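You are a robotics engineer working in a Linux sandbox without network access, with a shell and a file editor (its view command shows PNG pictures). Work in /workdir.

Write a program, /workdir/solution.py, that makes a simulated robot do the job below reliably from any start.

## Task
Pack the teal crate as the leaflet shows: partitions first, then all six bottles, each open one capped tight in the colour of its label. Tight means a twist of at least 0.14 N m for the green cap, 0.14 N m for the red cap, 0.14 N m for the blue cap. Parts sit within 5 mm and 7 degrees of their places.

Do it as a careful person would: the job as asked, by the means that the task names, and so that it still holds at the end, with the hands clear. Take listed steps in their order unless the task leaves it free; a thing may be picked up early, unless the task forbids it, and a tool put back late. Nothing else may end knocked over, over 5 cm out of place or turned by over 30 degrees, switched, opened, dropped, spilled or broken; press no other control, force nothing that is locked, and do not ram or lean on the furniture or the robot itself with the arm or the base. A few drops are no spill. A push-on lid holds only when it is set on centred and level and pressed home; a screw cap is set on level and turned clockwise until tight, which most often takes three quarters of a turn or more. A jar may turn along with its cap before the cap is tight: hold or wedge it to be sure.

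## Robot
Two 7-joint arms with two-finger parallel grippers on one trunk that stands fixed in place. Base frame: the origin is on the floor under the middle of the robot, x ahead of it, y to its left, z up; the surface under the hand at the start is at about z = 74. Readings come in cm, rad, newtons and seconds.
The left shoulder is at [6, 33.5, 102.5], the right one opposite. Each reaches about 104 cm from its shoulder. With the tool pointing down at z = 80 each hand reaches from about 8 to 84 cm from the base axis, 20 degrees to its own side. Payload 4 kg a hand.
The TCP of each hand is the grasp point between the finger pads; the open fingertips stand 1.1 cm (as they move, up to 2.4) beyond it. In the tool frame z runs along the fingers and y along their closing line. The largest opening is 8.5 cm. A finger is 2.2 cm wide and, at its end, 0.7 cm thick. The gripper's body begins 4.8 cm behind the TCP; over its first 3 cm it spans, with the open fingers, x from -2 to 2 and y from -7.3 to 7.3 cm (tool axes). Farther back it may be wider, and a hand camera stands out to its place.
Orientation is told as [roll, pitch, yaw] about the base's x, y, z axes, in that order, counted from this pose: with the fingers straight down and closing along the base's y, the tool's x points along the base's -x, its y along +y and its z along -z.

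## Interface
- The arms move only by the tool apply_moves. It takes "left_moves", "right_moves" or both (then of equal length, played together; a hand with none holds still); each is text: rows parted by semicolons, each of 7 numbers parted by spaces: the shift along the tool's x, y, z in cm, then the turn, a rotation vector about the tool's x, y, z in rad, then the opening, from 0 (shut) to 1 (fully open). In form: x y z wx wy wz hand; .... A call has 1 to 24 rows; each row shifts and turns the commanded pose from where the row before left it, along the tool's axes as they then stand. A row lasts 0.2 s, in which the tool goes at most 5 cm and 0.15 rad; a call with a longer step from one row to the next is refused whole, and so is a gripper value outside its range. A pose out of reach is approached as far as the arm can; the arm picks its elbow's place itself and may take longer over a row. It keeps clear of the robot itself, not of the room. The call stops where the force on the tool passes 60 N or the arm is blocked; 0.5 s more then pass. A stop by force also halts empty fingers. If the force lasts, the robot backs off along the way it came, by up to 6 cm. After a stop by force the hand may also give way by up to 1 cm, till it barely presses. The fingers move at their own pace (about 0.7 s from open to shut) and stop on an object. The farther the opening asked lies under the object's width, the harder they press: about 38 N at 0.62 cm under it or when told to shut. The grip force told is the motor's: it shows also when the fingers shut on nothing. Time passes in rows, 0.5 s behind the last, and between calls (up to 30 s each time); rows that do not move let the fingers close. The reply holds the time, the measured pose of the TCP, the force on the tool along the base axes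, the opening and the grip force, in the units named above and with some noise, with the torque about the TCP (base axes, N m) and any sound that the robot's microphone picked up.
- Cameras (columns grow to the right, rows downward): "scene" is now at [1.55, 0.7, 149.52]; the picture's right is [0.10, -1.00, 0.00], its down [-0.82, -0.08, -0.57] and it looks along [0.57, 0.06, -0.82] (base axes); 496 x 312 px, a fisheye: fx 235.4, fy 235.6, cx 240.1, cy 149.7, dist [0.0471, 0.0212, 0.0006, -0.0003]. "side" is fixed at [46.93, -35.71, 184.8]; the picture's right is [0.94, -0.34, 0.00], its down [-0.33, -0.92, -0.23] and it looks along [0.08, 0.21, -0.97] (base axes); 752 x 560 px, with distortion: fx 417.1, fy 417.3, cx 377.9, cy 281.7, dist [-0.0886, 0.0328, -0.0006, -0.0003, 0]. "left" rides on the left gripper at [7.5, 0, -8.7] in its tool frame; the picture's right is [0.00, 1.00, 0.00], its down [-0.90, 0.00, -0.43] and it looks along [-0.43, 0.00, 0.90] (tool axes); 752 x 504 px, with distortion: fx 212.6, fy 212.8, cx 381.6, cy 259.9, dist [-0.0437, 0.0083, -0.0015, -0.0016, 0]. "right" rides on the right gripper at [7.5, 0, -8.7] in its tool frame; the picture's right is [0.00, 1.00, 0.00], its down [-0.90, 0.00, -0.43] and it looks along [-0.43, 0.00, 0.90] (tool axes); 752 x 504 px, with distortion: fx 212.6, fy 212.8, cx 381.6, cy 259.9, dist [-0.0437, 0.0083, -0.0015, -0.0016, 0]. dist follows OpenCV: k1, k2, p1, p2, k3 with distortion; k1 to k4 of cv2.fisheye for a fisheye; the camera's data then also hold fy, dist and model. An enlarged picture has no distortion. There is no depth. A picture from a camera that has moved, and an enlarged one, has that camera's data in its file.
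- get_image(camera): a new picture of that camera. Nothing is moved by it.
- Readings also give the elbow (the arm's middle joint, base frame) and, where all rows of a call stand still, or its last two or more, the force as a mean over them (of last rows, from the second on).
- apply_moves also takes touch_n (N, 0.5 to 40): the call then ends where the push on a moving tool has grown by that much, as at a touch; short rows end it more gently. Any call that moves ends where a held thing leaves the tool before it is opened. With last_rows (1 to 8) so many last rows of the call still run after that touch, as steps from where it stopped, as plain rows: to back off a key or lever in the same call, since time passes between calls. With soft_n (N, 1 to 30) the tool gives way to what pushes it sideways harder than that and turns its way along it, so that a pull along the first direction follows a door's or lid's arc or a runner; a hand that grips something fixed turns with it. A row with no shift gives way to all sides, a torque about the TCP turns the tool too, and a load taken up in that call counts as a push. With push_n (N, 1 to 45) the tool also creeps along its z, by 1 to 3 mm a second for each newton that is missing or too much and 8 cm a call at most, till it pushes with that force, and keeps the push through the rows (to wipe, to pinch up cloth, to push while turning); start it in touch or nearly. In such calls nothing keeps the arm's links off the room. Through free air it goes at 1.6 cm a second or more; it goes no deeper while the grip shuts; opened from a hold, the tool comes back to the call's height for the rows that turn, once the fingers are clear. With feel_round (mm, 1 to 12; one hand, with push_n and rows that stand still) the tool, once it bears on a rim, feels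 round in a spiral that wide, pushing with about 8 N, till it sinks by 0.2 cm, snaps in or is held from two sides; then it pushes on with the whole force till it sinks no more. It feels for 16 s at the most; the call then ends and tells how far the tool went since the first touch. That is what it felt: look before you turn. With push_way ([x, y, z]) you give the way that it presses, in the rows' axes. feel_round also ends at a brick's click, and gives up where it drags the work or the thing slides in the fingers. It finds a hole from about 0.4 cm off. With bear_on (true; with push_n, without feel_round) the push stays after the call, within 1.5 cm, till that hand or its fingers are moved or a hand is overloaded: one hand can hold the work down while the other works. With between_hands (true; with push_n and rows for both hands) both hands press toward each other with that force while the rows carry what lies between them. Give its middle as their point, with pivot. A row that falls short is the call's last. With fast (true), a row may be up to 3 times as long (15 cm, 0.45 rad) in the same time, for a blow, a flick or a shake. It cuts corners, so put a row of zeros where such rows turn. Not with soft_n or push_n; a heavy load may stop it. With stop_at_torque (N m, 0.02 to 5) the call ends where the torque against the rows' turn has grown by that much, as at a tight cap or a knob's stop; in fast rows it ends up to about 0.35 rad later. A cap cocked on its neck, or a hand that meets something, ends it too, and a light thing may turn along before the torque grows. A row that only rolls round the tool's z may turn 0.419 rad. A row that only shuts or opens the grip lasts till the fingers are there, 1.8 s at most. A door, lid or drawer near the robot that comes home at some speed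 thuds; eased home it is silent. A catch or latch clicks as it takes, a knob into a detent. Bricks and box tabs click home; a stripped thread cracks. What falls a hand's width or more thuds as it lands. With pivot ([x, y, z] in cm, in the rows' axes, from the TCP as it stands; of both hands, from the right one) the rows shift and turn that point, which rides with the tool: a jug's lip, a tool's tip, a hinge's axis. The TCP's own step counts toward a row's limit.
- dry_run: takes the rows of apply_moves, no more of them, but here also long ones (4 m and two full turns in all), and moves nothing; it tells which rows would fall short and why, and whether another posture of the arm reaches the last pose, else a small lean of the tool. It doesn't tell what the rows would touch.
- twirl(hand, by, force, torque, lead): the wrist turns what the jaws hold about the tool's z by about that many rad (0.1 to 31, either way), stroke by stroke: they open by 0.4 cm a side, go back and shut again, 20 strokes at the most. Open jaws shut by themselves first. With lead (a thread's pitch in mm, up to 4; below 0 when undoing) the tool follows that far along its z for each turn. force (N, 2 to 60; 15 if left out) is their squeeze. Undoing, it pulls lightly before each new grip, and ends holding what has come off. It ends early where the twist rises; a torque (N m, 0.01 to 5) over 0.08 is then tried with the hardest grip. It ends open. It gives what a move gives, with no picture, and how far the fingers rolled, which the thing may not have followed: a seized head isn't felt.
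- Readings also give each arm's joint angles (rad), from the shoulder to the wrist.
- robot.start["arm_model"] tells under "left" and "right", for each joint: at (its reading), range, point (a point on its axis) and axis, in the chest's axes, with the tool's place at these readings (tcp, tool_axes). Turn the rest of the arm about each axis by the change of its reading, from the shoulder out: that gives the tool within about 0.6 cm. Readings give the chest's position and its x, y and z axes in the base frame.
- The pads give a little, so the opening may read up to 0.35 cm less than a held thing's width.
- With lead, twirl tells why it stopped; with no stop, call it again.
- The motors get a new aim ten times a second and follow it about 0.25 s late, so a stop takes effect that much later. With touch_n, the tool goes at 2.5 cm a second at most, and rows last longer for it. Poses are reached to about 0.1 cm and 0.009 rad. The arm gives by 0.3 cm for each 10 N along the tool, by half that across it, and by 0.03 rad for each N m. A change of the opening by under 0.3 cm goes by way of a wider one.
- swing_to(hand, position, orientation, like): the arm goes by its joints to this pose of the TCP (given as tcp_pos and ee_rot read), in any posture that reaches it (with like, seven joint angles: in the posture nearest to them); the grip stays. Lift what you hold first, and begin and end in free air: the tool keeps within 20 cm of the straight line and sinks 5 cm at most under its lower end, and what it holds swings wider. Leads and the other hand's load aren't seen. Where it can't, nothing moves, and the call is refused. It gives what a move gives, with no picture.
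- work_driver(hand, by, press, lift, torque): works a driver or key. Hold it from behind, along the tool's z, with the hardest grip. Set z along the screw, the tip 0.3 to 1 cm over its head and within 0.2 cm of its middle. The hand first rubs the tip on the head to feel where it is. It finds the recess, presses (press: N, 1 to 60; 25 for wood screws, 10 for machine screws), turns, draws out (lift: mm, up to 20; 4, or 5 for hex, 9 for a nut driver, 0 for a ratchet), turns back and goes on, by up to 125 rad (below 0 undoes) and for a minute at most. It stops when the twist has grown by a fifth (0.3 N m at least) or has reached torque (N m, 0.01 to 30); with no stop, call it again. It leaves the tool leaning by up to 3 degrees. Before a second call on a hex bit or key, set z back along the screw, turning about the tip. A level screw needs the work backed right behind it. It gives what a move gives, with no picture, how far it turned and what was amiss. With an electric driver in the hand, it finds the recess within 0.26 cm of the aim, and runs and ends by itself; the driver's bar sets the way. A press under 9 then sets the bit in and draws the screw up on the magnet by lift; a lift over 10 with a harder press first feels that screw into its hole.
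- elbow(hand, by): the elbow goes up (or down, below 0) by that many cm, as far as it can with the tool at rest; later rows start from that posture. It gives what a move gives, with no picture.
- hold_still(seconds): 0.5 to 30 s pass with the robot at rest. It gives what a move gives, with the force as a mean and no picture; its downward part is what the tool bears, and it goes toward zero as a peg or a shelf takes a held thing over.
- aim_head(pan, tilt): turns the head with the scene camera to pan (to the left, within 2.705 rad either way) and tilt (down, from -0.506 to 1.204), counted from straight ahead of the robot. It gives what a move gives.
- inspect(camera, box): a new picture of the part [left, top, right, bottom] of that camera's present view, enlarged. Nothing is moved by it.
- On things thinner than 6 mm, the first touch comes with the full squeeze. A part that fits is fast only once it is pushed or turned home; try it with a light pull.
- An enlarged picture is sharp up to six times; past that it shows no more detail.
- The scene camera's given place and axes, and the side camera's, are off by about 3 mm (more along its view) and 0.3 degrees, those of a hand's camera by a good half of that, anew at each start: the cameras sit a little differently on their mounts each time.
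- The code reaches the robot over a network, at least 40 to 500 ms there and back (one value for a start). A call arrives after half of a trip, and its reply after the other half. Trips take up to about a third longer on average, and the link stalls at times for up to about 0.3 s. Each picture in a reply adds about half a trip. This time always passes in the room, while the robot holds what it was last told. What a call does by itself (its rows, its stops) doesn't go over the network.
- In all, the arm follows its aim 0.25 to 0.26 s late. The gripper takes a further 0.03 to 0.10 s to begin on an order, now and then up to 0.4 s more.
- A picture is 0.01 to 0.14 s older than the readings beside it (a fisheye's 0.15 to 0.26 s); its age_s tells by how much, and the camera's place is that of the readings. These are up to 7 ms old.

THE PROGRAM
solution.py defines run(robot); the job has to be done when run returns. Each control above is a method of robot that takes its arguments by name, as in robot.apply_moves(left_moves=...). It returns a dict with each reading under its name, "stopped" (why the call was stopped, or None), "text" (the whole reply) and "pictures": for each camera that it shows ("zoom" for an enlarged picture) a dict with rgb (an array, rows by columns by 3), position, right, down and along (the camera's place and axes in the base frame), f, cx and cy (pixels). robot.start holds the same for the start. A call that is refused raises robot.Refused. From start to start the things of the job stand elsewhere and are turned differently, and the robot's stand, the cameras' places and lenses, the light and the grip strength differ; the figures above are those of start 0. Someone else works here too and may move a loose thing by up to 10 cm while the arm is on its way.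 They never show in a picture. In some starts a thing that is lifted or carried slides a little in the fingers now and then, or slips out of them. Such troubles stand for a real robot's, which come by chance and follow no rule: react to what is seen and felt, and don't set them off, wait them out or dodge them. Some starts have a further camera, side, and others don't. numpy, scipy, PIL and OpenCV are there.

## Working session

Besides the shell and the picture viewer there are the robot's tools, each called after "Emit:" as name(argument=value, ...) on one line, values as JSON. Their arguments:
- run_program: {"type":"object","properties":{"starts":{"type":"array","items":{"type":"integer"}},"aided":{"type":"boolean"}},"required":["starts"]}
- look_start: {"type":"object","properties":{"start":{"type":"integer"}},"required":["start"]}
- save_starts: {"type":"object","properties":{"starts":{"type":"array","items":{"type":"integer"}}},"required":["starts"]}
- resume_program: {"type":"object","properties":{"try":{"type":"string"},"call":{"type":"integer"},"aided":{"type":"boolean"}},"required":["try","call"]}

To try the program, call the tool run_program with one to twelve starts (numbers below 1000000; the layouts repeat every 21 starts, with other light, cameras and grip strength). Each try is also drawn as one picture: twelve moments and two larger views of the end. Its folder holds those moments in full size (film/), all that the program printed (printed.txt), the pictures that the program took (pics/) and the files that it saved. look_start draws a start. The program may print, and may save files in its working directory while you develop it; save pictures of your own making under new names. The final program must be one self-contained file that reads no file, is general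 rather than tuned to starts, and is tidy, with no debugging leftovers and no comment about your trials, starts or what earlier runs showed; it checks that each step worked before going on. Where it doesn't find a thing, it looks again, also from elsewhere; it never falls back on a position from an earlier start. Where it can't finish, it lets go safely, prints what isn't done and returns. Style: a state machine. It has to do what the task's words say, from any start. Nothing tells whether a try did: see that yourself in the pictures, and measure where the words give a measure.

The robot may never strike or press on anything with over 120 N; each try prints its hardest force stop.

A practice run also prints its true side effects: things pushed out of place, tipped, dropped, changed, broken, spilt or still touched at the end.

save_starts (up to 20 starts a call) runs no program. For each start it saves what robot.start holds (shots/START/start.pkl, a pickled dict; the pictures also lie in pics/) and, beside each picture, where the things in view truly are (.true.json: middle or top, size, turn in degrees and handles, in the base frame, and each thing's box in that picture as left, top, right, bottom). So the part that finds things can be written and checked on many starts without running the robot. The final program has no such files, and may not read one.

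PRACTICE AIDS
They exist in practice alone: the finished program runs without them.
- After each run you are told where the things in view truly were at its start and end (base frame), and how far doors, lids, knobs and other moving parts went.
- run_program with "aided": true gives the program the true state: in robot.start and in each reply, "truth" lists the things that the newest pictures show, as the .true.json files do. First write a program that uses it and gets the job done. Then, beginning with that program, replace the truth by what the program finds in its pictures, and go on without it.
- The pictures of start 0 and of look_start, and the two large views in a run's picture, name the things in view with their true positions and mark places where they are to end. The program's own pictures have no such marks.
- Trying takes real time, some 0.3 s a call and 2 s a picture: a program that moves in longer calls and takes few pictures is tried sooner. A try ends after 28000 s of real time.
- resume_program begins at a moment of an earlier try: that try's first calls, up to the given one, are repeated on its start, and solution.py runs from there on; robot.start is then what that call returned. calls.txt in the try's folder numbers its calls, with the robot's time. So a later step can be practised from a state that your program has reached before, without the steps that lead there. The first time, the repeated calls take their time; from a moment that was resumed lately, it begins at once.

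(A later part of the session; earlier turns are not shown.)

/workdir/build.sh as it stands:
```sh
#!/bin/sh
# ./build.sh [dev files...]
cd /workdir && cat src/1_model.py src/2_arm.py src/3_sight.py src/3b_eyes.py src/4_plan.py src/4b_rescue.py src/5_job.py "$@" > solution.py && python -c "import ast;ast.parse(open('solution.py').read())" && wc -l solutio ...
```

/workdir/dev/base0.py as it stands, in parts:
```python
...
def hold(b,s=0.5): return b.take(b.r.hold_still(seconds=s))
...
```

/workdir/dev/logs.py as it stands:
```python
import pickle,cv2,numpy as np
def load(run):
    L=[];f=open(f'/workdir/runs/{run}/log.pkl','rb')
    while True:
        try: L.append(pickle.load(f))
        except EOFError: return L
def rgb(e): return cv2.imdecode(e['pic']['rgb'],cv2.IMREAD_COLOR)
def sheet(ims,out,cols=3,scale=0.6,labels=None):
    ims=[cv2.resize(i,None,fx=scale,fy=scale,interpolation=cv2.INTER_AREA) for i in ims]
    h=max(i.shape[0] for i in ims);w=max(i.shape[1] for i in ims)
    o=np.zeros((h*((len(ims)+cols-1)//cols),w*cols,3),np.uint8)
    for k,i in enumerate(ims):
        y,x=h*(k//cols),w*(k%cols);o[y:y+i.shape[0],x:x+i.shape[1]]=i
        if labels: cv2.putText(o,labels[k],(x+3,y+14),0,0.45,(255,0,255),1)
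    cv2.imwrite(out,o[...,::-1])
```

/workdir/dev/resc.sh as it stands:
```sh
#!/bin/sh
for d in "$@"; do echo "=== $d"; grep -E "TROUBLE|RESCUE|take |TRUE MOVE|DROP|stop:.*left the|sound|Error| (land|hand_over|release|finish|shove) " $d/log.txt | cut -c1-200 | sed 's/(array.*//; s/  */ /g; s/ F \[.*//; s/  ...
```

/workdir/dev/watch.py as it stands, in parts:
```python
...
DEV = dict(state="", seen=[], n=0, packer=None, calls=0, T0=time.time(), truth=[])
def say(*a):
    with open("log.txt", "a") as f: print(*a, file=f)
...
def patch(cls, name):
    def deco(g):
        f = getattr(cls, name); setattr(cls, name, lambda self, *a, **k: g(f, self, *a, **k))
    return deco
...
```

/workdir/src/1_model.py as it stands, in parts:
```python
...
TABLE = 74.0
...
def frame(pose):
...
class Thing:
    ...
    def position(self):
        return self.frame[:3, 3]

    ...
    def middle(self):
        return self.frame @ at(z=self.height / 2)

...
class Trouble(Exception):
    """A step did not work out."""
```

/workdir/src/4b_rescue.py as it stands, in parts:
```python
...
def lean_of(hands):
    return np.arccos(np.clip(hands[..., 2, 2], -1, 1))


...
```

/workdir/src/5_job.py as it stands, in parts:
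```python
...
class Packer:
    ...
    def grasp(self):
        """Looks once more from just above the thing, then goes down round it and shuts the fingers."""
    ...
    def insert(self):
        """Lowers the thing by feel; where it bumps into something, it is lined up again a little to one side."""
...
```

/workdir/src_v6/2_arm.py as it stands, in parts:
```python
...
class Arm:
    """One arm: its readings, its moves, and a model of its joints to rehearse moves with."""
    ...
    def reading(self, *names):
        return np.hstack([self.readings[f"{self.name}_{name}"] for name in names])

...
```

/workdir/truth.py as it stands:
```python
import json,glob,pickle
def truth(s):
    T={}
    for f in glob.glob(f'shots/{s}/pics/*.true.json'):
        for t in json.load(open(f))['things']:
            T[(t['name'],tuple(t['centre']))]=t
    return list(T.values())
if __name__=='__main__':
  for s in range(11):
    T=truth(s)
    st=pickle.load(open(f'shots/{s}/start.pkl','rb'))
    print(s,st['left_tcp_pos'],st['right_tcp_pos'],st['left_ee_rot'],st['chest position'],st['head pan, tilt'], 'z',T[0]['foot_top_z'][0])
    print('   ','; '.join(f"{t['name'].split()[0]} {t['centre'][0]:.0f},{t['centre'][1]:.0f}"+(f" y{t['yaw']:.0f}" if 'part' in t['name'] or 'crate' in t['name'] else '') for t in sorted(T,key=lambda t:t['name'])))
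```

```bash
cd /workdir; cat > dev/drop_real.py <<'EOF'

# ---- dev only: lets go of things early on their way, within the whole job, to practise what follows
DROP = dict(rows=None, done=set(), rng=None)
_call = Arm.call
def _drop_call(self, control, **a):
    key = f"{self.name}_moves"
    if control == "apply_moves" and self.load and DROP["rows"] is not None and key in a and DEV["state"] in ("lift", "carry"):
        rows = [r.split() for r in a[key].split(";")]; k = DROP["rows"]
        if k < len(rows):
            DROP["rows"] = None; F = frame(self.pose)
            for r in np.array(rows[:k + 3], float):
                S = np.eye(4); S[:3, 3] = r[:3] * self.TO_TOOL; S[:3, :3] = Rotation.from_rotvec(r[3:6] * self.TO_TOOL).as_matrix(); F = F @ S
            spot = (F @ np.linalg.inv(self.hold))[:3, 3]
            if self.load.kind == "plate" or spot[2] < TABLE + 3.6:
                rows = rows[:k + 3] + [["0"] * 7 for _ in range(3)]
                for r in rows[k:]: r[6] = f"{(self.grasp.width + 1.2) / 8.5:.3f}"
                say("   DROP", self.load.name, "at", spot, DEV["state"]); DROP["done"].add(self.load.name)
                _call(self, control, **{key: ";".join(" ".join(r) for r in rows[:24])}); _call(self, "hold_still", seconds=1.0)
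                self.aim = self.pose; self.opening = self.width
                raise Trouble("dropped on purpose")
        else:
            DROP["rows"] -= len(rows)
    return _call(self, control, **a)
Arm.call = _drop_call
@patch(Packer, "lift")
def _(f, self):
    rng = DROP["rng"] = DROP["rng"] or np.random.default_rng(int(1000 * self.crate.position[0]))
    DROP["rows"] = None
    if self.thing.name not in DROP["done"] and rng.random() < (0.8 if self.thing.kind == "plate" else 0.4):
        DROP["rows"] = int(rng.uniform(8, 21) if self.thing.kind == "plate" else rng.uniform(4, 14))
    return f(self)
@patch(Packer, "approach")
def _(f, self):
    DROP["rows"] = None
    r = f(self); x = self.rescue
    if x: say(f"   RESCUE {self.thing.middle[:3, 3]} tilt {np.degrees(lean_of(self.thing.frame)):.0f} cost {x.cost:.1f} pick {x.pick.arm.name} w{x.pick.width} lean {np.degrees(lean_of(frame(x.pick.route[2]))):.0f} at {x.pick.hold[:3, 3]} land {x.landing.arm.name} at {x.landing.hold[:3, 3]}", x.giving and (x.giving.route[1], x.taking.route[1]))
    return r
@patch(Arm, "take")
def _(f, self, thing, grasp):
    try: f(self, thing, grasp)
    finally:
        if DEV["packer"].rescue: say("   take", self.name, "w", self.width, "for", grasp.width, "F", self.reading("ft_force"))
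@patch(Packer, "choose_part")
def _(f, self):
    r = f(self)
    return None if r == self.hold_bottle else r
EOF
sed -n 1,200p dev/fake.py | head -60; ./build.sh dev/watch.py dev/drop_real.py
```

```text
"""Kinematic stand-in for the robot with perfect eyes: checks the flow and the planner."""
import sys, pickle, time, copy, traceback, os
sys.path.insert(0, '/workdir')
exec(''.join(open(f'/workdir/src/{f}.py').read() for f in ('1_model', '2_arm', '3_sight', '3b_eyes', '4_plan', '4b_rescue', '5_job')))
from truth import truth
np.set_printoptions(precision=2, suppress=True, linewidth=170)
VERB = int(os.environ.get('V', 0))

def world(s):
    T = truth(s); parts = parts_list()
    crate = Thing('crate', 'crate', 'teal'); holder = Thing('partition holder', 'holder', 'wood'); leaf = Thing('leaflet', 'leaflet', 'paper')
    fr = lambda t: at(*t['centre'][:2], t['foot_top_z'][0], yaw=np.radians(t['yaw']))
    g = lambda n: [t for t in T if t['name'] == n]
    crate.frame = fr(g('refill crate')[0]); holder.frame = fr(g('partition holder')[0])
    sh = sorted(g('short partition'), key=lambda t: t['centre'][0])
    for p in parts:
        p.frame = fr(sh.pop(0) if 'short' in p.name else g(p.name)[0])
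        if p.round: p.frame = at(*p.position)
    return [leaf, crate] + parts + [holder]

def random_world(seed):
    r = np.random.default_rng(seed); parts = parts_list()
    crate = Thing('crate', 'crate', 'teal', frame=at(r.uniform(54, 70), r.uniform(-23, 5), 74, yaw=r.uniform(0, TURN)))
    holder = Thing('partition holder', 'holder', 'wood', frame=at(r.uniform(63, 78), r.uniform(17, 36), 74, yaw=r.uniform(0, TURN)))
    leaf = Thing('leaflet', 'leaflet', 'paper')
    for p, y in zip(parts[:3], r.permutation(GROOVES)): p.frame = holder.frame @ at(r.uniform(-1, 1) * (8.0 - p.length / 2), y, GROOVE_FLOOR)
    placed = [crate, holder]
    for p in parts[3:]:
        while True:
            xy = (r.uniform(43, 85), r.uniform(-55, 49)) if p.kind == 'bottle' else (r.uniform(44, 80), r.uniform(-57, 4))
            if min(norm(np.subtract(xy, (6, s * 33.5))) for s in (1, -1)) > (80 if p.kind == 'bottle' else 78): continue
            if all(norm(q.position[:2] - xy) > 8 if q.round else norm(q.skin()[:, :2] - xy).min() > 5.5 for q in placed): break
        p.frame = at(*xy, 74); placed.append(p)
    return [leaf, crate] + parts + [holder]

class Fake:
    class Refused(Exception): pass
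    def __init__(self, s, W):
        self.start = pickle.load(open(f'/workdir/shots/{s}/start.pkl', 'rb')); self.W = W
        self.A = {h: Arm(None, h, dict(self.start)) for h in ('left', 'right')}
        self.q = {h: a.joints for h, a in self.A.items()}; self.F = {h: frame(a.pose) for h, a in self.A.items()}
        self.w = {h: 8.5 for h in self.A}; self.held = {h: None for h in self.A}; self.t = 0; self.calls = 0; self.warned = set(); self.twist = 0
        self.slips = {}; self.lifted = 0
    def reply(self, stopped=None):
        self.calls += 1; r = dict(stopped=stopped, time_s=round(self.t, 1))
        for h in self.A:
            p = pose_of(self.F[h])
            r.update({f'{h}_tcp_pos': p[:3], f'{h}_ee_rot': p[3:], f'{h}_grip_width': self.w[h], f'{h}_joint angles': self.q[h], f'{h}_torque': [0, 0, self.twist], f'{h}_ft_force': [0, 0, 0]})
        return r
    def warn(self, *k):
        if k[:3] not in self.warned: self.warned.add(k[:3]); print('   WARN', *k, 't', round(self.t), STATE[0])
    def check(self, h):
        held = self.held[h] and self.held[h][0]
        for t in self.W:
            if t.frame is None or t is held: continue
            if clearance(pose_of(self.F[h])[None], self.w[h], t.skin())[0] < -0.15 and not any(o and o[0] is t for o in self.held.values()): self.warn('hand hits', h, t.name, pose_of(self.F[h]), self.w[h])
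            if held and not self.held[h][2] and t.kind not in ('plate',) and not (held.kind == 'plate' and t.kind in ('holder', 'crate')) and t is not self.true(held.bottle):
                if norm(held.skin()[:, None] - t.skin()).min() < 0.35 and not (norm((held.position - self.W[1].position)[:2]) < 7): self.warn('load hits', held.name, t.name, held.position)
    def true(self, thing): return thing and next(t for t in self.W if t.name == thing.name)
    def floor(self, t):
2332 solution.py
```

Emit:
run_program(starts=[168,169,170,171,172,173,174,175,176,177,178], aided=true)

```text
start 168: the program ran to its end; ended at 539 s after 229 calls; force stops 0; side effects: none; picture: runs/026_start168/film.png
truly, at the start (base frame, cm): refill crate middle [55.8, -3.1, 77.4], turned 141.0 degrees; long partition middle [75.5, 20.3, 77.6], turned -70.0 degrees; short partition middle [67.7, 19.6, 77.6], turned -70.0 degrees; short partition middle [72.6, 17.1, 77.6], turned -70.0 degrees; ketchup bottle middle [60.2, 41.1, 81.2], turned 128.0 degrees; fish sauce bottle middle [54.9, -24.5, 81.2], turned 137.0 degrees; chilli sauce bottle middle [51.1, 17.9, 81.2], turned -31.0 degrees; vinegar bottle middle [84.9, -32.2, 81.0], turned -37.0 degrees; soy sauce bottle middle [73.0, 2.9, 81.0], turned -70.0 degrees; cooking oil bottle middle [68.8, -50.3, 81.0], turned 22.0 degrees; green cap middle [62.3, -44.9, 74.8], turned -9.0 degrees; red cap middle [49.7, -37.0, 74.8], turned 55.0 degrees; blue cap middle [71.3, -4.7, 74.8], turned -30.0 degrees; partition holder middle [72.0, 19.0, 75.0], turned -70.0 degrees
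truly, at the end (base frame, cm): refill crate middle [55.8, -3.1, 77.4], turned 141.0 degrees; long partition middle [66.4, 15.4, 79.0], turned -71.0 degrees; short partition middle [65.1, 18.5, 77.6], turned -71.0 degrees; short partition middle [70.0, 16.1, 77.6], turned -71.0 degrees; ketchup bottle middle [60.2, 41.1, 81.2], turned 128.0 degrees; fish sauce bottle middle [54.9, -24.5, 81.2], turned 137.0 degrees; chilli sauce bottle middle [51.1, 17.9, 81.2], turned -31.0 degrees; vinegar bottle middle [84.9, -32.2, 81.0], turned -37.0 degrees; soy sauce bottle middle [73.0, 2.9, 81.0], turned -70.0 degrees; cooking oil bottle middle [68.8, -50.3, 81.0], turned 22.0 degrees; green cap middle [62.3, -44.9, 74.8], turned -9.0 degrees; red cap middle [49.7, -37.0, 74.8], turned 55.0 degrees; blue cap middle [71.3, -4.7, 74.8], turned -30.0 degrees
Trouble with the long partition: dropped on purpose
Trouble with the long partition: the fingers of the left hand shut to 0.59 cm
Trouble with the long partition: the long partition is not where it was
Trouble with the long partition: the fingers of the left hand shut to 0.61 cm
Trouble with the long partition: the fingers of the left hand shut to 0.59 cm
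Trouble with the long partition: the long partition is not where it was
Trouble with the long partition: the fingers of the left hand shut to 0.6 cm
Trouble with the long partition: the fingers of the left hand shut to 0.59 cm
Not done: the long partition is not in its place; the first short partition is not in its place; the second short partition is not in its place; the ketchup bottle is not in its place; the fish sauce bottle is not in its place; the chilli sauce bottle is not in its place; the vinegar bottle is not in its place; the soy sauce bottle is not in its place; the cooking oil bottle is not in its place; the green cap is not in its place; the red cap is not in its place; the blue cap is not in its place

start 169: the program ran to its end; ended at 1355 s after 718 calls; force stops 0; side effects: none; picture: runs/026_start169/film.png
truly, at the start (base frame, cm): refill crate middle [55.7, 3.5, 77.4], turned -172.0 degrees; long partition middle [69.0, 28.9, 77.6], turned -78.0 degrees; short partition middle [61.2, 29.3, 77.6], turned -78.0 degrees; short partition middle [65.7, 26.2, 77.6], turned -78.0 degrees; ketchup bottle middle [47.7, 44.5, 81.2], turned -157.0 degrees; fish sauce bottle middle [47.9, 30.7, 81.2], turned 75.0 degrees; chilli sauce bottle middle [60.3, 48.7, 81.2], turned 154.0 degrees; vinegar bottle middle [56.8, -8.7, 81.0], turned -159.0 degrees; soy sauce bottle middle [54.6, -25.4, 81.0], turned 105.0 degrees; cooking oil bottle middle [49.3, -15.2, 81.0], turned 79.0 degrees; green cap middle [66.7, -8.0, 74.8], turned -23.0 degrees; red cap middle [74.4, -12.3, 74.8], turned -42.0 degrees; blue cap middle [73.0, -29.2, 74.8], turned 132.0 degrees; partition holder middle [65.3, 28.1, 75.0], turned -78.0 degrees
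truly, at the end (base frame, cm): refill crate middle [55.6, 3.7, 77.4], turned -173.0 degrees; long partition middle [55.6, 3.6, 77.5], turned 7.0 degrees; short partition middle [53.0, 3.3, 77.5], turned -83.0 degrees; short partition middle [58.2, 4.0, 77.5], turned 97.0 degrees; ketchup bottle middle [61.0, 1.5, 81.7], turned -157.0 degrees; fish sauce bottle middle [55.9, 1.0, 81.7], turned 74.0 degrees; chilli sauce bottle middle [50.6, 0.2, 81.7], turned 152.0 degrees; vinegar bottle middle [60.7, 6.8, 81.5], turned -36.0 degrees; soy sauce bottle middle [55.1, 6.5, 81.5], turned -129.0 degrees; cooking oil bottle middle [50.0, 5.5, 81.5], turned -160.0 degrees; green cap middle [60.7, 6.8, 88.0], turned -60.0 degrees; red cap middle [55.1, 6.5, 88.0], turned -47.0 degrees; blue cap middle [50.0, 5.5, 88.0], turned 94.0 degrees
Trouble with the first short partition: dropped on purpose
Trouble with the chilli sauce bottle: dropped on purpose
Trouble with the vinegar bottle: dropped on purpose
Trouble with the green cap: dropped on purpose
Not done: the green cap is not tight; the red cap is not tight; the blue cap is not tight

start 170: the program ran to its end; ended at 741 s after 220 calls; force stops 0; side effects: none; picture: runs/026_start170/film.png
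truly, at the start (base frame, cm): refill crate middle [67.9, -2.0, 77.4], turned 170.0 degrees; long partition middle [72.6, 16.9, 77.6], turned -104.0 degrees; short partition middle [65.7, 20.7, 77.6], turned -104.0 degrees; short partition middle [68.4, 15.9, 77.6], turned -104.0 degrees; ketchup bottle middle [76.0, 37.9, 81.2], turned 27.0 degrees; fish sauce bottle middle [52.5, 20.3, 81.2], turned 46.0 degrees; chilli sauce bottle middle [54.3, 34.3, 81.2], turned -7.0 degrees; vinegar bottle middle [57.2, -53.6, 81.0], turned -36.0 degrees; soy sauce bottle middle [75.9, -22.5, 81.0], turned -3.0 degrees; cooking oil bottle middle [66.2, -41.0, 81.0], turned -145.0 degrees; green cap middle [46.3, -32.0, 74.8], turned -6.0 degrees; red cap middle [57.6, -39.6, 74.8], turned 29.0 degrees; blue cap middle [79.5, -38.3, 74.8], turned 67.0 degrees; partition holder middle [68.9, 17.8, 75.0], turned -104.0 degrees
truly, at the end (base frame, cm): refill crate middle [67.1, -4.6, 77.4], turned 159.0 degrees; long partition middle [75.3, 6.5, 74.6], turned -111.0 degrees; short partition middle [65.8, 20.6, 77.6], turned -104.0 degrees; short partition middle [68.6, 15.8, 77.6], turned -104.0 degrees; ketchup bottle middle [76.0, 37.9, 81.2], turned 27.0 degrees; fish sauce bottle middle [52.5, 20.3, 81.2], turned 46.0 degrees; chilli sauce bottle middle [54.3, 34.3, 81.2], turned -7.0 degrees; vinegar bottle middle [57.2, -53.6, 81.0], turned -36.0 degrees; soy sauce bottle middle [75.9, -22.5, 81.0], turned -3.0 degrees; cooking oil bottle middle [66.2, -41.0, 81.0], turned -145.0 degrees; green cap middle [46.3, -32.0, 74.8], turned -6.0 degrees; red cap middle [57.6, -39.6, 74.8], turned 29.0 degrees; blue cap middle [79.5, -38.3, 74.8], turned 67.0 degrees
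Trouble with the long partition: dropped on purpose
Not done: the long partition is not in its place; the first short partition is not in its place; the second short partition is not in its place; the ketchup bottle is not in its place; the fish sauce bottle is not in its place; the chilli sauce bottle is not in its place; the vinegar bottle is not in its place; the soy sauce bottle is not in its place; the cooking oil bottle is not in its place; the green cap is not in its place; the red cap is not in its place; the blue cap is not in its place

start 171: the program ran to its end; ended at 1641 s after 866 calls; force stops 0; side effects: none; picture: runs/026_start171/film.png
truly, at the start (base frame, cm): refill crate middle [67.5, -11.5, 77.4], turned -168.0 degrees; long partition middle [73.4, 14.9, 77.6], turned -89.0 degrees; short partition middle [65.8, 16.7, 77.6], turned -89.0 degrees; short partition middle [69.7, 12.8, 77.6], turned -89.0 degrees; ketchup bottle middle [58.8, 10.6, 81.2], turned -128.0 degrees; fish sauce bottle middle [49.6, -3.8, 81.2], turned -66.0 degrees; chilli sauce bottle middle [52.2, 28.9, 81.2], turned 166.0 degrees; vinegar bottle middle [68.2, -24.5, 81.0], turned 8.0 degrees; soy sauce bottle middle [51.0, -14.4, 81.0], turned -23.0 degrees; cooking oil bottle middle [59.1, -32.2, 81.0], turned 57.0 degrees; green cap middle [54.1, -54.6, 74.8], turned -40.0 degrees; red cap middle [73.9, -31.8, 74.8], turned 58.0 degrees; blue cap middle [76.2, -56.9, 74.8], turned 51.0 degrees; partition holder middle [69.6, 14.8, 75.0], turned -89.0 degrees
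truly, at the end (base frame, cm): refill crate middle [67.4, -11.5, 77.4], turned -168.0 degrees; long partition middle [67.4, -11.6, 77.5], turned 12.0 degrees; short partition middle [64.8, -12.1, 77.5], turned -78.0 degrees; short partition middle [70.1, -11.0, 77.5], turned -78.0 degrees; ketchup bottle middle [73.3, -12.8, 81.7], turned -128.0 degrees; fish sauce bottle middle [68.0, -14.1, 81.7], turned -62.0 degrees; chilli sauce bottle middle [62.5, -15.2, 81.7], turned 150.0 degrees; vinegar bottle middle [72.2, -7.9, 81.5], turned 131.0 degrees; soy sauce bottle middle [66.7, -9.1, 81.5], turned 100.0 degrees; cooking oil bottle middle [61.6, -10.1, 81.5], turned -178.0 degrees; green cap middle [72.2, -7.9, 88.0], turned -78.0 degrees; red cap middle [66.7, -9.1, 88.0], turned 24.0 degrees; blue cap middle [61.6, -10.1, 88.0], turned 17.0 degrees
Trouble with the second short partition: dropped on purpose
Trouble with the ketchup bottle: dropped on purpose
Trouble with the fish sauce bottle: dropped on purpose
Trouble with the green cap: dropped on purpose
Trouble with the blue cap: the blue cap is not where it was
Trouble with the blue cap: dropped on purpose
Not done: the green cap is not tight; the red cap is not tight; the blue cap is not tight

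start 172: the program ran to its end; ended at 807 s after 299 calls; force stops 0; side effects: none; picture: runs/026_start172/film.png
truly, at the start (base frame, cm): refill crate middle [59.8, -2.6, 77.4], turned 92.0 degrees; long partition middle [75.5, 30.7, 77.6], turned -80.0 degrees; short partition middle [67.7, 31.4, 77.6], turned -80.0 degrees; short partition middle [72.1, 28.1, 77.6], turned -80.0 degrees; ketchup bottle middle [60.3, 31.6, 81.2], turned -96.0 degrees; fish sauce bottle middle [47.5, 7.9, 81.2], turned 87.0 degrees; chilli sauce bottle middle [51.9, 39.5, 81.2], turned 103.0 degrees; vinegar bottle middle [52.9, -45.7, 81.0], turned -81.0 degrees; soy sauce bottle middle [52.8, -37.9, 81.0], turned -100.0 degrees; cooking oil bottle middle [62.9, -34.3, 81.0], turned -129.0 degrees; green cap middle [71.9, -45.8, 74.8], turned -8.0 degrees; red cap middle [63.4, -42.6, 74.8], turned 84.0 degrees; blue cap middle [51.6, -31.3, 74.8], turned 1.0 degrees; partition holder middle [71.8, 30.1, 75.0], turned -80.0 degrees
truly, at the end (base frame, cm): refill crate middle [59.8, -2.6, 77.4], turned 92.0 degrees; long partition middle [59.8, -2.6, 77.5], turned -88.0 degrees; short partition middle [68.9, 27.7, 76.1], turned -80.0 degrees; short partition middle [72.3, 28.2, 77.6], turned -80.0 degrees; ketchup bottle middle [60.3, 31.6, 81.2], turned -96.0 degrees; fish sauce bottle middle [47.5, 7.9, 81.2], turned 87.0 degrees; chilli sauce bottle middle [51.9, 39.5, 81.2], turned 103.0 degrees; vinegar bottle middle [52.9, -45.7, 81.0], turned -81.0 degrees; soy sauce bottle middle [52.8, -37.9, 81.0], turned -100.0 degrees; cooking oil bottle middle [62.9, -34.3, 81.0], turned -129.0 degrees; green cap middle [71.9, -45.8, 74.8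], turned -8.0 degrees; red cap middle [63.4, -42.6, 74.8], turned 84.0 degrees; blue cap middle [51.6, -31.3, 74.8], turned 1.0 degrees
Trouble with the long partition: dropped on purpose
Trouble with the first short partition: dropped on purpose
Trouble with the first short partition: no hand can take it
Trouble with the first short partition: no hand can take it
Trouble with the first short partition: no hand can take it
Trouble with the first short partition: no hand can take it
Trouble with the first short partition: no hand can take it
Trouble with the first short partition: no hand can take it
Trouble with the first short partition: no hand can take it
Not done: the first short partition is not in its place; the second short partition is not in its place; the ketchup bottle is not in its place; the fish sauce bottle is not in its place; the chilli sauce bottle is not in its place; the vinegar bottle is not in its place; the soy sauce bottle is not in its place; the cooking oil bottle is not in its place; the green cap is not in its place; the red cap is not in its place; the blue cap is not in its place

start 173: the program ran to its end; ended at 1282 s after 731 calls; force stops 0; side effects: none; picture: runs/026_start173/film.png
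truly, at the start (base frame, cm): refill crate middle [60.6, 1.9, 77.4], turned 33.0 degrees; long partition middle [67.5, 25.1, 77.6], turned -67.0 degrees; short partition middle [59.7, 24.0, 77.6], turned -67.0 degrees; short partition middle [64.8, 21.8, 77.6], turned -67.0 degrees; ketchup bottle middle [50.1, 32.6, 81.2], turned -50.0 degrees; fish sauce bottle middle [42.9, 8.7, 81.2], turned 73.0 degrees; chilli sauce bottle middle [46.8, 45.2, 81.2], turned -27.0 degrees; vinegar bottle middle [56.4, -18.3, 81.0], turned -176.0 degrees; soy sauce bottle middle [64.0, -32.9, 81.0], turned 68.0 degrees; cooking oil bottle middle [73.4, -14.5, 81.0], turned -71.0 degrees; green cap middle [44.5, -12.4, 74.8], turned -147.0 degrees; red cap middle [68.7, -23.5, 74.8], turned -57.0 degrees; blue cap middle [45.5, 1.0, 74.8], turned 23.0 degrees; partition holder middle [64.0, 23.6, 75.0], turned -67.0 degrees
truly, at the end (base frame, cm): refill crate middle [60.8, 2.0, 77.4], turned 33.0 degrees; long partition middle [60.8, 1.9, 77.5], turned -147.0 degrees; short partition middle [63.1, 3.4, 77.5], turned -57.0 degrees; short partition middle [58.6, 0.5, 77.5], turned -57.0 degrees; ketchup bottle middle [66.8, 2.5, 81.7], turned -49.0 degrees; fish sauce bottle middle [62.3, -0.3, 81.7], turned 73.0 degrees; chilli sauce bottle middle [57.7, -3.4, 81.7], turned -28.0 degrees; vinegar bottle middle [63.9, 7.4, 81.5], turned -51.0 degrees; soy sauce bottle middle [59.2, 4.1, 81.5], turned -155.0 degrees; cooking oil bottle middle [55.2, 1.3, 81.5], turned 55.0 degrees; green cap middle [63.9, 7.4, 88.0], turned -155.0 degrees; red cap middle [59.2, 4.1, 88.0], turned -83.0 degrees; blue cap middle [55.2, 1.3, 88.0], turned -11.0 degrees
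Trouble with the long partition: dropped on purpose
Trouble with the first short partition: dropped on purpose
Trouble with the second short partition: dropped on purpose
Trouble with the cooking oil bottle: dropped on purpose
Not done: the green cap is not tight; the red cap is not tight; the blue cap is not tight

start 174: the program ran to its end; ended at 1995 s after 978 calls; force stops 0; side effects: none; picture: runs/026_start174/film.png
truly, at the start (base frame, cm): refill crate middle [57.3, -8.5, 77.4], turned 18.0 degrees; long partition middle [72.9, 20.7, 77.6], turned -91.0 degrees; short partition middle [65.3, 22.9, 77.6], turned -91.0 degrees; short partition middle [69.1, 18.8, 77.6], turned -91.0 degrees; ketchup bottle middle [58.0, 15.5, 81.2], turned -94.0 degrees; fish sauce bottle middle [53.8, 6.0, 81.2], turned -81.0 degrees; chilli sauce bottle middle [60.6, 34.3, 81.2], turned -25.0 degrees; vinegar bottle middle [69.4, -49.6, 81.0], turned -75.0 degrees; soy sauce bottle middle [64.9, -23.3, 81.0], turned -10.0 degrees; cooking oil bottle middle [77.8, -27.5, 81.0], turned -179.0 degrees; green cap middle [52.3, -40.9, 74.8], turned -42.0 degrees; red cap middle [67.1, -38.9, 74.8], turned 170.0 degrees; blue cap middle [57.2, -22.4, 74.8], turned 150.0 degrees; partition holder middle [69.1, 20.8, 75.0], turned -91.0 degrees
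truly, at the end (base frame, cm): refill crate middle [57.3, -8.5, 77.4], turned 17.0 degrees; long partition middle [57.4, -8.6, 77.5], turned -163.0 degrees; short partition middle [60.0, -7.7, 77.5], turned -73.0 degrees; short partition middle [54.8, -9.3, 77.5], turned -73.0 degrees; ketchup bottle middle [63.3, -9.6, 81.7], turned -97.0 degrees; fish sauce bottle middle [58.4, -11.1, 81.7], turned -81.0 degrees; chilli sauce bottle middle [53.0, -12.7, 81.7], turned -30.0 degrees; vinegar bottle middle [61.9, -4.4, 81.5], turned 54.0 degrees; soy sauce bottle middle [56.9, -6.1, 81.5], turned 118.0 degrees; cooking oil bottle middle [51.7, -7.5, 81.5], turned 151.0 degrees; green cap middle [61.9, -4.4, 88.0], turned -76.0 degrees; red cap middle [56.9, -6.1, 88.0], turned 167.0 degrees; blue cap middle [51.7, -7.5, 88.0], turned 162.0 degrees
Trouble with the long partition: dropped on purpose
Trouble with the first short partition: dropped on purpose
Trouble with the ketchup bottle: dropped on purpose
Trouble with the chilli sauce bottle: dropped on purpose
Trouble with the vinegar bottle: dropped on purpose
Trouble with the cooking oil bottle: dropped on purpose
Trouble with the green cap: dropped on purpose
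Trouble with the red cap: the red cap is not where it was
Trouble with the red cap: dropped on purpose
Trouble with the blue cap: dropped on purpose
Not done: the green cap is not tight; the red cap is not tight; the blue cap is not tight

start 175: the program ran to its end; ended at 1652 s after 913 calls; force stops 0; side effects: none; picture: runs/026_start175/film.png
truly, at the start (base frame, cm): refill crate middle [55.3, 3.1, 77.4], turned -167.0 degrees; long partition middle [80.6, 29.7, 77.6], turned -87.0 degrees; short partition middle [72.9, 31.3, 77.6], turned -87.0 degrees; short partition middle [76.9, 27.5, 77.6], turned -87.0 degrees; ketchup bottle middle [60.0, 24.9, 81.2], turned -141.0 degrees; fish sauce bottle middle [64.9, -15.2, 81.2], turned -52.0 degrees; chilli sauce bottle middle [50.6, 34.8, 81.2], turned 65.0 degrees; vinegar bottle middle [64.3, -27.6, 81.0], turned 176.0 degrees; soy sauce bottle middle [78.2, -27.7, 81.0], turned 134.0 degrees; cooking oil bottle middle [75.0, -17.7, 81.0], turned 78.0 degrees; green cap middle [54.0, -15.7, 74.8], turned 15.0 degrees; red cap middle [47.7, -28.3, 74.8], turned 92.0 degrees; blue cap middle [72.9, -43.7, 74.8], turned 169.0 degrees
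truly, at the end (base frame, cm): refill crate middle [55.2, 3.1, 77.4], turned -167.0 degrees; long partition middle [55.2, 3.0, 77.5], turned -167.0 degrees; short partition middle [57.9, 3.7, 77.5], turned 103.0 degrees; short partition middle [52.6, 2.4, 77.5], turned -77.0 degrees; ketchup bottle middle [61.1, 1.8, 81.7], turned -141.0 degrees; fish sauce bottle middle [56.0, 0.4, 81.7], turned -56.0 degrees; chilli sauce bottle middle [50.6, -0.9, 81.7], turned 65.0 degrees; vinegar bottle middle [60.0, 6.9, 81.5], turned -55.0 degrees; soy sauce bottle middle [54.4, 5.6, 81.5], turned -113.0 degrees; cooking oil bottle middle [49.2, 4.1, 81.5], turned -157.0 degrees; green cap middle [60.0, 6.9, 88.0], turned 53.0 degrees; red cap middle [54.4, 5.6, 88.0], turned 56.0 degrees; blue cap middle [49.2, 4.1, 88.0], turned 134.0 degrees
Trouble with the long partition: dropped on purpose
Trouble with the first short partition: dropped on purpose
Trouble with the second short partition: dropped on purpose
Trouble with the fish sauce bottle: dropped on purpose
Trouble with the chilli sauce bottle: dropped on purpose
Trouble with the vinegar bottle: dropped on purpose
Trouble with the soy sauce bottle: dropped on purpose
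Trouble with the cooking oil bottle: dropped on purpose
Not done: the green cap is not tight; the red cap is not tight; the blue cap is not tight

start 176: the program ran to its end; ended at 914 s after 337 calls; force stops 0; side effects: none; picture: runs/026_start176/film.png
truly, at the start (base frame, cm): refill crate middle [69.2, 3.3, 77.4], turned 92.0 degrees; long partition middle [78.2, 30.6, 77.6], turned -121.0 degrees; short partition middle [72.7, 36.3, 77.6], turned -121.0 degrees; short partition middle [73.9, 30.9, 77.6], turned -121.0 degrees; ketchup bottle middle [62.9, 17.9, 81.2], turned -173.0 degrees; fish sauce bottle middle [49.5, 12.0, 81.2], turned 34.0 degrees; chilli sauce bottle middle [52.0, 34.8, 81.2], turned 21.0 degrees; vinegar bottle middle [62.7, -39.1, 81.0], turned -1.0 degrees; soy sauce bottle middle [57.5, -19.5, 81.0], turned 76.0 degrees; cooking oil bottle middle [74.6, -20.5, 81.0], turned 8.0 degrees; green cap middle [64.3, -25.5, 74.8], turned 132.0 degrees; red cap middle [55.7, -28.2, 74.8], turned 84.0 degrees; blue cap middle [51.8, 3.6, 74.8], turned 105.0 degrees; partition holder middle [75.0, 32.6, 75.0], turned -121.0 degrees
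truly, at the end (base frame, cm): refill crate middle [69.3, 3.3, 77.4], turned 92.0 degrees; long partition middle [69.3, 3.3, 77.5], turned -88.0 degrees; short partition middle [72.9, 36.2, 77.6], turned -121.0 degrees; short partition middle [78.4, 14.7, 74.1], turned -98.0 degrees; ketchup bottle middle [62.9, 17.9, 81.2], turned -173.0 degrees; fish sauce bottle middle [49.5, 12.0, 81.2], turned 34.0 degrees; chilli sauce bottle middle [52.0, 34.8, 81.2], turned 21.0 degrees; vinegar bottle middle [62.7, -39.1, 81.0], turned -1.0 degrees; soy sauce bottle middle [57.5, -19.5, 81.0], turned 76.0 degrees; cooking oil bottle middle [74.6, -20.5, 81.0], turned 8.0 degrees; green cap middle [64.3, -25.5, 74.8], turned 132.0 degrees; red cap middle [55.7, -28.2, 74.8], turned 84.0 degrees; blue cap middle [51.8, 3.6, 74.8], turned 105.0 degrees
Trouble with the long partition: dropped on purpose
Trouble with the first short partition: dropped on purpose
Trouble with the first short partition: the fingers of the left hand shut to 0.01 cm
Trouble with the first short partition: the fingers of the left hand shut to 0.02 cm
Not done: the first short partition is not in its place; the second short partition is not in its place; the ketchup bottle is not in its place; the fish sauce bottle is not in its place; the chilli sauce bottle is not in its place; the vinegar bottle is not in its place; the soy sauce bottle is not in its place; the cooking oil bottle is not in its place; the green cap is not in its place; the red cap is not in its place; the blue cap is not in its place

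start 177: the program ran to its end; ended at 2100 s after 1000 calls; force stops 0; side effects: none; picture: runs/026_start177/film.png
truly, at the start (base frame, cm): refill crate middle [56.1, -22.0, 77.4], turned -83.0 degrees; long partition middle [69.1, 19.1, 77.6], turned -110.0 degrees; short partition middle [62.6, 23.5, 77.6], turned -110.0 degrees; short partition middle [64.8, 18.5, 77.6], turned -110.0 degrees; ketchup bottle middle [43.8, 6.4, 81.2], turned -41.0 degrees; fish sauce bottle middle [43.5, 18.7, 81.2], turned -90.0 degrees; chilli sauce bottle middle [53.0, 15.4, 81.2], turned 103.0 degrees; vinegar bottle middle [73.4, -45.5, 81.0], turned -5.0 degrees; soy sauce bottle middle [68.7, -24.0, 81.0], turned -30.0 degrees; cooking oil bottle middle [74.0, -16.5, 81.0], turned -103.0 degrees; green cap middle [67.4, -39.8, 74.8], turned 82.0 degrees; red cap middle [58.5, -48.3, 74.8], turned -166.0 degrees; blue cap middle [45.6, -4.3, 74.8], turned -8.0 degrees; partition holder middle [65.5, 20.4, 75.0], turned -110.0 degrees
truly, at the end (base frame, cm): refill crate middle [55.9, -22.1, 77.4], turned -83.0 degrees; long partition middle [55.9, -22.1, 77.5], turned -83.0 degrees; short partition middle [56.2, -24.7, 77.5], turned 6.0 degrees; short partition middle [55.6, -19.4, 77.5], turned -173.0 degrees; ketchup bottle middle [58.1, -16.6, 81.7], turned -42.0 degrees; fish sauce bottle middle [58.5, -21.9, 81.7], turned -90.0 degrees; chilli sauce bottle middle [59.3, -27.0, 81.7], turned 109.0 degrees; vinegar bottle middle [52.4, -17.3, 81.5], turned 132.0 degrees; soy sauce bottle middle [53.0, -22.6, 81.5], turned 96.0 degrees; cooking oil bottle middle [54.0, -27.7, 81.5], turned 21.0 degrees; green cap middle [52.4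, -17.3, 88.0], turned 77.0 degrees; red cap middle [53.0, -22.6, 88.0], turned 159.0 degrees; blue cap middle [54.0, -27.7, 88.0], turned -43.0 degrees
Trouble with the long partition: dropped on purpose
Trouble with the long partition: it slipped out of the fingers
Trouble with the second short partition: dropped on purpose
Trouble with the chilli sauce bottle: dropped on purpose
Trouble with the vinegar bottle: dropped on purpose
Trouble with the vinegar bottle: the right hand did not get through: stopped in row 10 (right hand): the held thing left the tool; the commanded pose is now the measured one
Trouble with the soy sauce bottle: dropped on purpose
Trouble with the cooking oil bottle: dropped on purpose
Trouble with the green cap: the green cap is not where it was
Not done: the green cap is not tight; the red cap is not tight; the blue cap is not tight

start 178: the program ran to its end; ended at 1547 s after 816 calls; force stops 0; side effects: none; picture: runs/026_start178/film.png
truly, at the start (base frame, cm): refill crate middle [62.9, 4.1, 77.4], turned 99.0 degrees; long partition middle [72.7, 34.5, 77.6], turned -102.0 degrees; short partition middle [65.7, 38.0, 77.6], turned -102.0 degrees; short partition middle [68.6, 33.3, 77.6], turned -102.0 degrees; ketchup bottle middle [54.3, 48.6, 81.2], turned 123.0 degrees; fish sauce bottle middle [47.3, 24.9, 81.2], turned -160.0 degrees; chilli sauce bottle middle [48.9, 36.6, 81.2], turned -176.0 degrees; vinegar bottle middle [45.7, -15.2, 81.0], turned 117.0 degrees; soy sauce bottle middle [48.6, -1.3, 81.0], turned 47.0 degrees; cooking oil bottle middle [70.3, -16.8, 81.0], turned -129.0 degrees; green cap middle [57.0, -34.7, 74.8], turned -103.0 degrees; red cap middle [55.9, -14.7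, 74.8], turned 86.0 degrees; blue cap middle [66.9, -9.9, 74.8], turned -76.0 degrees; partition holder middle [69.0, 35.3, 75.0], turned -102.0 degrees
truly, at the end (base frame, cm): refill crate middle [62.8, 4.2, 77.4], turned 99.0 degrees; long partition middle [62.9, 4.2, 77.5], turned 99.0 degrees; short partition middle [62.5, 6.9, 77.5], turned -171.0 degrees; short partition middle [63.3, 1.6, 77.5], turned 9.0 degrees; ketchup bottle middle [64.5, 10.0, 81.7], turned 123.0 degrees; fish sauce bottle middle [65.5, 4.3, 81.7], turned -162.0 degrees; chilli sauce bottle middle [66.1, -0.7, 81.7], turned -176.0 degrees; vinegar bottle middle [59.5, 9.3, 81.5], turned -108.0 degrees; soy sauce bottle middle [60.5, 3.7, 81.5], turned -174.0 degrees; cooking oil bottle middle [60.9, -1.3, 81.5], turned -3.0 degrees; green cap middle [59.5, 9.3, 88.0], turned -127.0 degrees; red cap middle [60.5, 3.7, 88.0], turned 94.0 degrees; blue cap middle [60.9, -1.3, 88.0], turned 20.0 degrees
Trouble with the long partition: dropped on purpose
Trouble with the first short partition: dropped on purpose
Trouble with the second short partition: dropped on purpose
Trouble with the fish sauce bottle: dropped on purpose
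Trouble with the cooking oil bottle: dropped on purpose
Trouble with the green cap: dropped on purpose
Not done: the green cap is not tight; the red cap is not tight; the blue cap is not tight
```

```bash
cd /workdir; for s in 168 170 172 176; do echo "=== $s"; grep -E "TROUBLE|RESCUE|take |TRUE MOVE|DROP|stop:.*left the|Error| (land|hand_over|release|shove|grasp) |move (stop|done)" runs/026_start$s/log.txt | cut -c1-170 | sed 's/(array.*//; s/  */ /g; s/ T \[.*//; s/ real .*//; s/; the commanded.*//' | uniq | awk '/DROP/{on=1} on' | head -42; done
```

```text
=== 168
 DROP long partition at [66.19 13.2 82.91] carry
 TROUBLE dropped on purpose
 203.6 c81 grasp [long partition]
 move done off [ 0.1 0.04 0.14 -0.01 0. -0. ] F [ 2.7 -0.3 2. ]
 TROUBLE the fingers of the left hand shut to 0.59 cm
 TRUE MOVE short partition [[67.5, 19.5, 77.6], [72.6, 17.1, 77.6]] -> [71.9, 16.8, 77.6] tilt 0 yaw -70.0
 TROUBLE the long partition is not where it was
 299.8 c123 grasp [long partition]
 move done off [ 0.02 0.06 0.1 0. -0. 0. ] F [ 0. -0.5 0.1]
 TROUBLE the fingers of the left hand shut to 0.61 cm
 355.4 c149 grasp [long partition]
 move done off [ 0.04 -0.08 0.04 0. -0. 0. ] F [ 0.1 0.2 -0.3]
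 TROUBLE the fingers of the left hand shut to 0.59 cm
 TROUBLE the long partition is not where it was
 453.6 c191 grasp [long partition]
 move done off [-0.09 0.04 0.02 -0. 0. -0. ] F [-0.6 -0.8 -0.6]
 TROUBLE the fingers of the left hand shut to 0.6 cm
 509.3 c217 grasp [long partition]
 move done off [ 0.01 0.01 0.02 0. -0. 0. ] F [ 0.5 -0.2 0. ]
 TROUBLE the fingers of the left hand shut to 0.59 cm
=== 170
 DROP long partition at [71.06 10.11 83.09] carry
 TROUBLE dropped on purpose
 264.3 c86 shove [long partition]
 move done off [-0.04 0.08 -0.04 0. 0. -0. ] F [ 0.4 -0.7 0.2]
 move done off [ 0.05 0.09 -0.06 0. 0. -0. ] F [-0.3 -0.1 -0.6]
 330.5 c104 shove [long partition]
 move done off [ 0.05 0. 0.01 -0. -0. -0. ] F [0.4 0.6 0.4]
 move done off [ 0.06 -0.03 0.26 -0.01 -0. -0. ] F [1.4 1.5 2.3]
 TRUE MOVE refill crate [[67.9, -2.1, 77.4]] -> [67.4, -3.8, 77.4] tilt 0 yaw 160.0
 421.4 c130 shove [long partition]
 move done off [-0.08 -0.04 0.05 0. -0. -0. ] F [-0.5 0.3 0.3]
 move stopped off [ 0.33 0.76 0.36 0.01 -0. -0. ] F [-0.2 -0.6 0.8]
 494.8 c150 shove [long partition]
 move done off [-0.01 0.08 0. -0. -0. -0. ] F [-0.1 -0.7 -0.3]
 move done off [ 0.1 0.15 0.35 -0.01 -0. -0. ] F [1. 1.4 3.5]
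 562.8 c170 shove [long partition]
 move done off [-0.03 0.02 -0.04 -0. 0. 0. ] F [-0.5 0.6 0.2]
 move done off [ 0. 0.27 0.37 -0.01 0. -0. ] F [0.6 1.7 4.3]
 632.5 c190 shove [long partition]
 move done off [-0.05 0. 0. -0. -0. -0. ] F [ 0.2 -0.7 -0.5]
 move done off [ 0.03 0.21 0.36 -0.01 -0. -0. ] F [1.5 2.3 3.5]
 701.2 c210 shove [long partition]
 move done off [ 0.01 -0.09 0.01 0. 0. -0. ] F [ 0. -0.3 -0.6]
 move done off [-0.02 0.17 0.37 -0. 0. -0. ] F [0.7 1. 3.7]
=== 172
 DROP long partition at [71.1 12.01 83.03] carry
 TROUBLE dropped on purpose
 RESCUE [72.25 16.3 78.22] tilt 9 cost 0.6 pick left w0.3 lean 6 at [0.42 0. 5.98] land left at [0.42 0. 5.98] None
 227.9 c89 grasp [long partition]
 move done off [ 0.04 0.05 -0.07 0. -0. -0. ] F [ 0.5 0.1 -0.4]
 take left w 0.27 for 0.3 F [-0.5 -0.3 -0.2]
 243.6 c98 land [long partition]
 move done off [-0.01 0.03 -0.07 0. -0. -0. ] F [ 0.1 -0.1 -1. ]
 move done off [-0.04 0.1 -0.03 0. -0. -0. ] F [-0.9 -0.4 -1.1]
 move stopped off [ 0.02 0.04 0.57 0. 0. -0. ] F [1. 0.2 0.1]
 263.8 c112 release [long partition]
 273.0 c121 grasp [first short partition]
 move done off [ 0.08 -0.02 0.08 -0. 0. -0. ] F [-0.5 -0.1 0.2]
 DROP first short partition at [67.95 23.98 82.94] carry
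 TROUBLE dropped on purpose
 358.1 c160 shove [first short partition]
 TROUBLE no hand can take it
 430.4 c184 shove [first short partition]
 TROUBLE no hand can take it
 502.7 c206 shove [first short partition]
 TROUBLE no hand can take it
 573.9 c228 shove [first short partition]
 TROUBLE no hand can take it
 639.2 c250 shove [first short partition]
 TROUBLE no hand can take it
 709.8 c272 shove [first short partition]
 TROUBLE no hand can take it
 785.5 c296 shove [first short partition]
 TROUBLE no hand can take it
=== 176
 DROP long partition at [74.05 20.77 82.99] carry
 TROUBLE dropped on purpose
 RESCUE [80.86 23.82 74.15] tilt 90 cost 17.3 pick left w5.85 lean 20 at [ 6.97 -1.9 3. ] land right at [0.42 0. 5.98] 
 259.1 c93 grasp [long partition]
 move done off [ 0.03 0.08 -0.04 -0. -0. -0. ] F [ 0.8 0.6 -0.2]
 take left w 6.02 for 5.85 F [-0.8 -0.4 2.4]
 277.9 c102 hand_over [long partition]
 move done off [ 0.06 0.03 -0.06 -0. -0. 0. ] F [ 0.2 0.2 -0.2]
 take right w 0.28 for 0.3 F [ 0.4 -0.1 0.4]
 317.2 c120 land [long partition]
 move done off [-0.05 -0.03 0.1 0. 0. 0. ] F [-0.1 -0.3 0.3]
 move done off [-0. -0.11 -0.1 0. 0. 0. ] F [0.9 0.3 0.3]
 move stopped off [ 0.03 -0.06 0.52 0. 0.01 0. ] F [ 0.2 -0.7 0.5]
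 349.1 c138 release [long partition]
 368.1 c148 grasp [first short partition]
 move done off [ 0.07 0.03 0.11 -0. 0. -0. ] F [-1.1 0.1 -0.3]
 DROP first short partition at [73.92 24.48 82.86] carry
 TROUBLE dropped on purpose
 RESCUE [76.28 25.85 76.16] tilt 90 cost 17.7 pick left w5.85 lean 0 at [-2.7 1.65 3. ] land right at [3.12 0. 5.98] 
 466.0 c190 grasp [first short partition]
 move done off [ 0.03 0.09 0.03 -0. -0. -0. ] F [1.2 0.4 0.7]
 stop: 197 stopped in row 1 (left hand): the held thing left the tool
 move stopped off [ 0.05 0.15 0.58 -0. -0. 0. ] F [ 0.4 -0.7 -0.5]
 take left w 0.01 for 5.85 F [ 0.4 -0.7 -0.5]
 TROUBLE the fingers of the left hand shut to 0.01 cm
 RESCUE [76.67 25.52 76.12] tilt 90 cost 17.9 pick left w5.85 lean 0 at [-2.7 1.65 3. ] land right at [3.12 0. 5.98] 
 556.9 c224 grasp [first short partition]
 move done off [ 0.03 0. -0.02 -0. -0. 0. ] F [-0.3 -0.2 -0.6]
 take left w 0.02 for 5.85 F [-0.8 0.6 6.2]
 TROUBLE the fingers of the left hand shut to 0.02 cm
 644.0 c255 shove [first short partition]
 move done off [-0.04 0.02 -0.08 0. 0. 0. ] F [-0.1 -0.4 0.3]
 move done off [ 0.03 0.09 -0.11 0. 0. 0. ] F [0. 1.2 0.2]
 703.4 c273 shove [first short partition]
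 move done off [-0.03 -0.04 -0.03 0. -0. 0. ] F [-0.1 2.2 -0.7]
 move done off [ 0.02 -0.13 0.2 0. -0. 0. ] F [-0.5 -1. 3.9]
 762.9 c291 shove [first short partition]
 move done off [-0. -0.01 0.01 0. 0. -0. ] F [ 0.4 0.1 -0.6]
 move done off [-0.05 -0.07 0.14 0. 0. -0. ] F [0.4 1.7 2.8]
 820.8 c309 shove [first short partition]
 move done off [ 0.01 -0.05 -0.05 -0. -0. -0. ] F [ 0.4 -0.1 0. ]
 move done off [-0.06 0.02 -0.01 -0. -0. -0. ] F [0.4 0.2 0.5]
```

```bash
cd /workdir; cat > dev/tags.py <<'EOF'
import sys;sys.path.insert(0,'/workdir/dev')
import logs,itertools
for run in sys.argv[1:]:
    L=logs.load(run);print(run,' '.join(f"{k}:{g[0][0]}-{g[-1][0]}" for k,g in ((k,list(g)) for k,g in itertools.groupby(enumerate(L),key=lambda x:x[1]['tag']))))
EOF
cat > dev/sheet.py <<'EOF'
"""sheet.py out cols run:i,j,k ..."""
import sys;sys.path.insert(0,'/workdir/dev')
import logs,cv2,numpy as np
ims=[];lab=[]
for a in sys.argv[3:]:
    run,ix=a.split(':');L=logs.load(run)
    for i in map(int,ix.split(',')):
        im=logs.rgb(L[i]);s=min(380/im.shape[1],280/im.shape[0]);ims.append(cv2.resize(im,None,fx=s,fy=s,interpolation=cv2.INTER_AREA));lab.append(f"{run[9:]} {i} {L[i]['tag']}")
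logs.sheet(ims,sys.argv[1],int(sys.argv[2]),1.0,lab)
EOF
python dev/tags.py 026_start168 026_start170 026_start172 026_start176 | cut -c1-700
```

```text
026_start168 survey:0-3 calibrate:4-14 choose_side:15-18 find_partitions:19-20 approach:21-23 grasp:24-24 carry:25-26 recover:27-30 find_partitions:31-32 approach:33-35 grasp:36-36 recover:37-40 find_partitions:41-42 approach:43-46 recover:47-50 find_partitions:51-52 approach:53-55 grasp:56-56 recover:57-60 find_partitions:61-62 approach:63-65 grasp:66-66 recover:67-70 find_partitions:71-72 approach:73-76 recover:77-80 find_partitions:81-82 approach:83-85 grasp:86-86 recover:87-90 find_partitions:91-92 approach:93-95 grasp:96-96
026_start170 survey:0-3 calibrate:4-14 choose_side:15-18 find_partitions:19-20 approach:21-23 grasp:24-24 carry:25-26 recover:27-30 find_partitions:31-32 find_fallen:33-88
026_start172 survey:0-3 calibrate:4-14 choose_side:15-18 find_partitions:19-20 approach:21-23 grasp:24-24 carry:25-26 recover:27-30 find_partitions:31-32 find_fallen:33-39 approach:40-41 grasp:42-42 carry:43-44 line_up:45-48 release:49-50 approach:51-53 grasp:54-54 carry:55-56 recover:57-60 find_partitions:61-62 find_fallen:63-69 recover:70-73 find_partitions:74-75 find_fallen:76-83 recover:84-87 find_partitions:88-89 find_fallen:90-96 recover:97-100 find_partitions:101-102 find_fallen:103-109 recover:110-113 find_partitions:114-115 find_fallen:116-122 recover:123-126 find_partitions:127-128 find_fallen:129-135 recover:136-139 find_partitions:140-141 find_fallen:142-149
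026_start176 survey:0-3 calibrate:4-14 choose_side:15-18 find_partitions:19-20 approach:21-23 grasp:24-24 carry:25-26 recover:27-30 find_partitions:31-32 find_fallen:33-39 approach:40-41 grasp:42-42 hand_over:43-43 carry:44-45 line_up:46-49 release:50-51 approach:52-54 grasp:55-55 carry:56-57 recover:58-61 find_partitions:62-63 find_fallen:64-70 approach:71-72 grasp:73-73 recover:74-77 find_partitions:78-79 find_fallen:80-86 approach:87-88 grasp:89-89 recover:90-93 find_partitions:94-95 find_fallen:96-130
```

```bash
cd /workdir; python dev/sheet.py tmp/a.png 4 026_start168:31,32,35,36 026_start170:37,38,45,87 026_start172:67,68,69,62 026_start176:69,73,101,129
```

```text
(no output)
```

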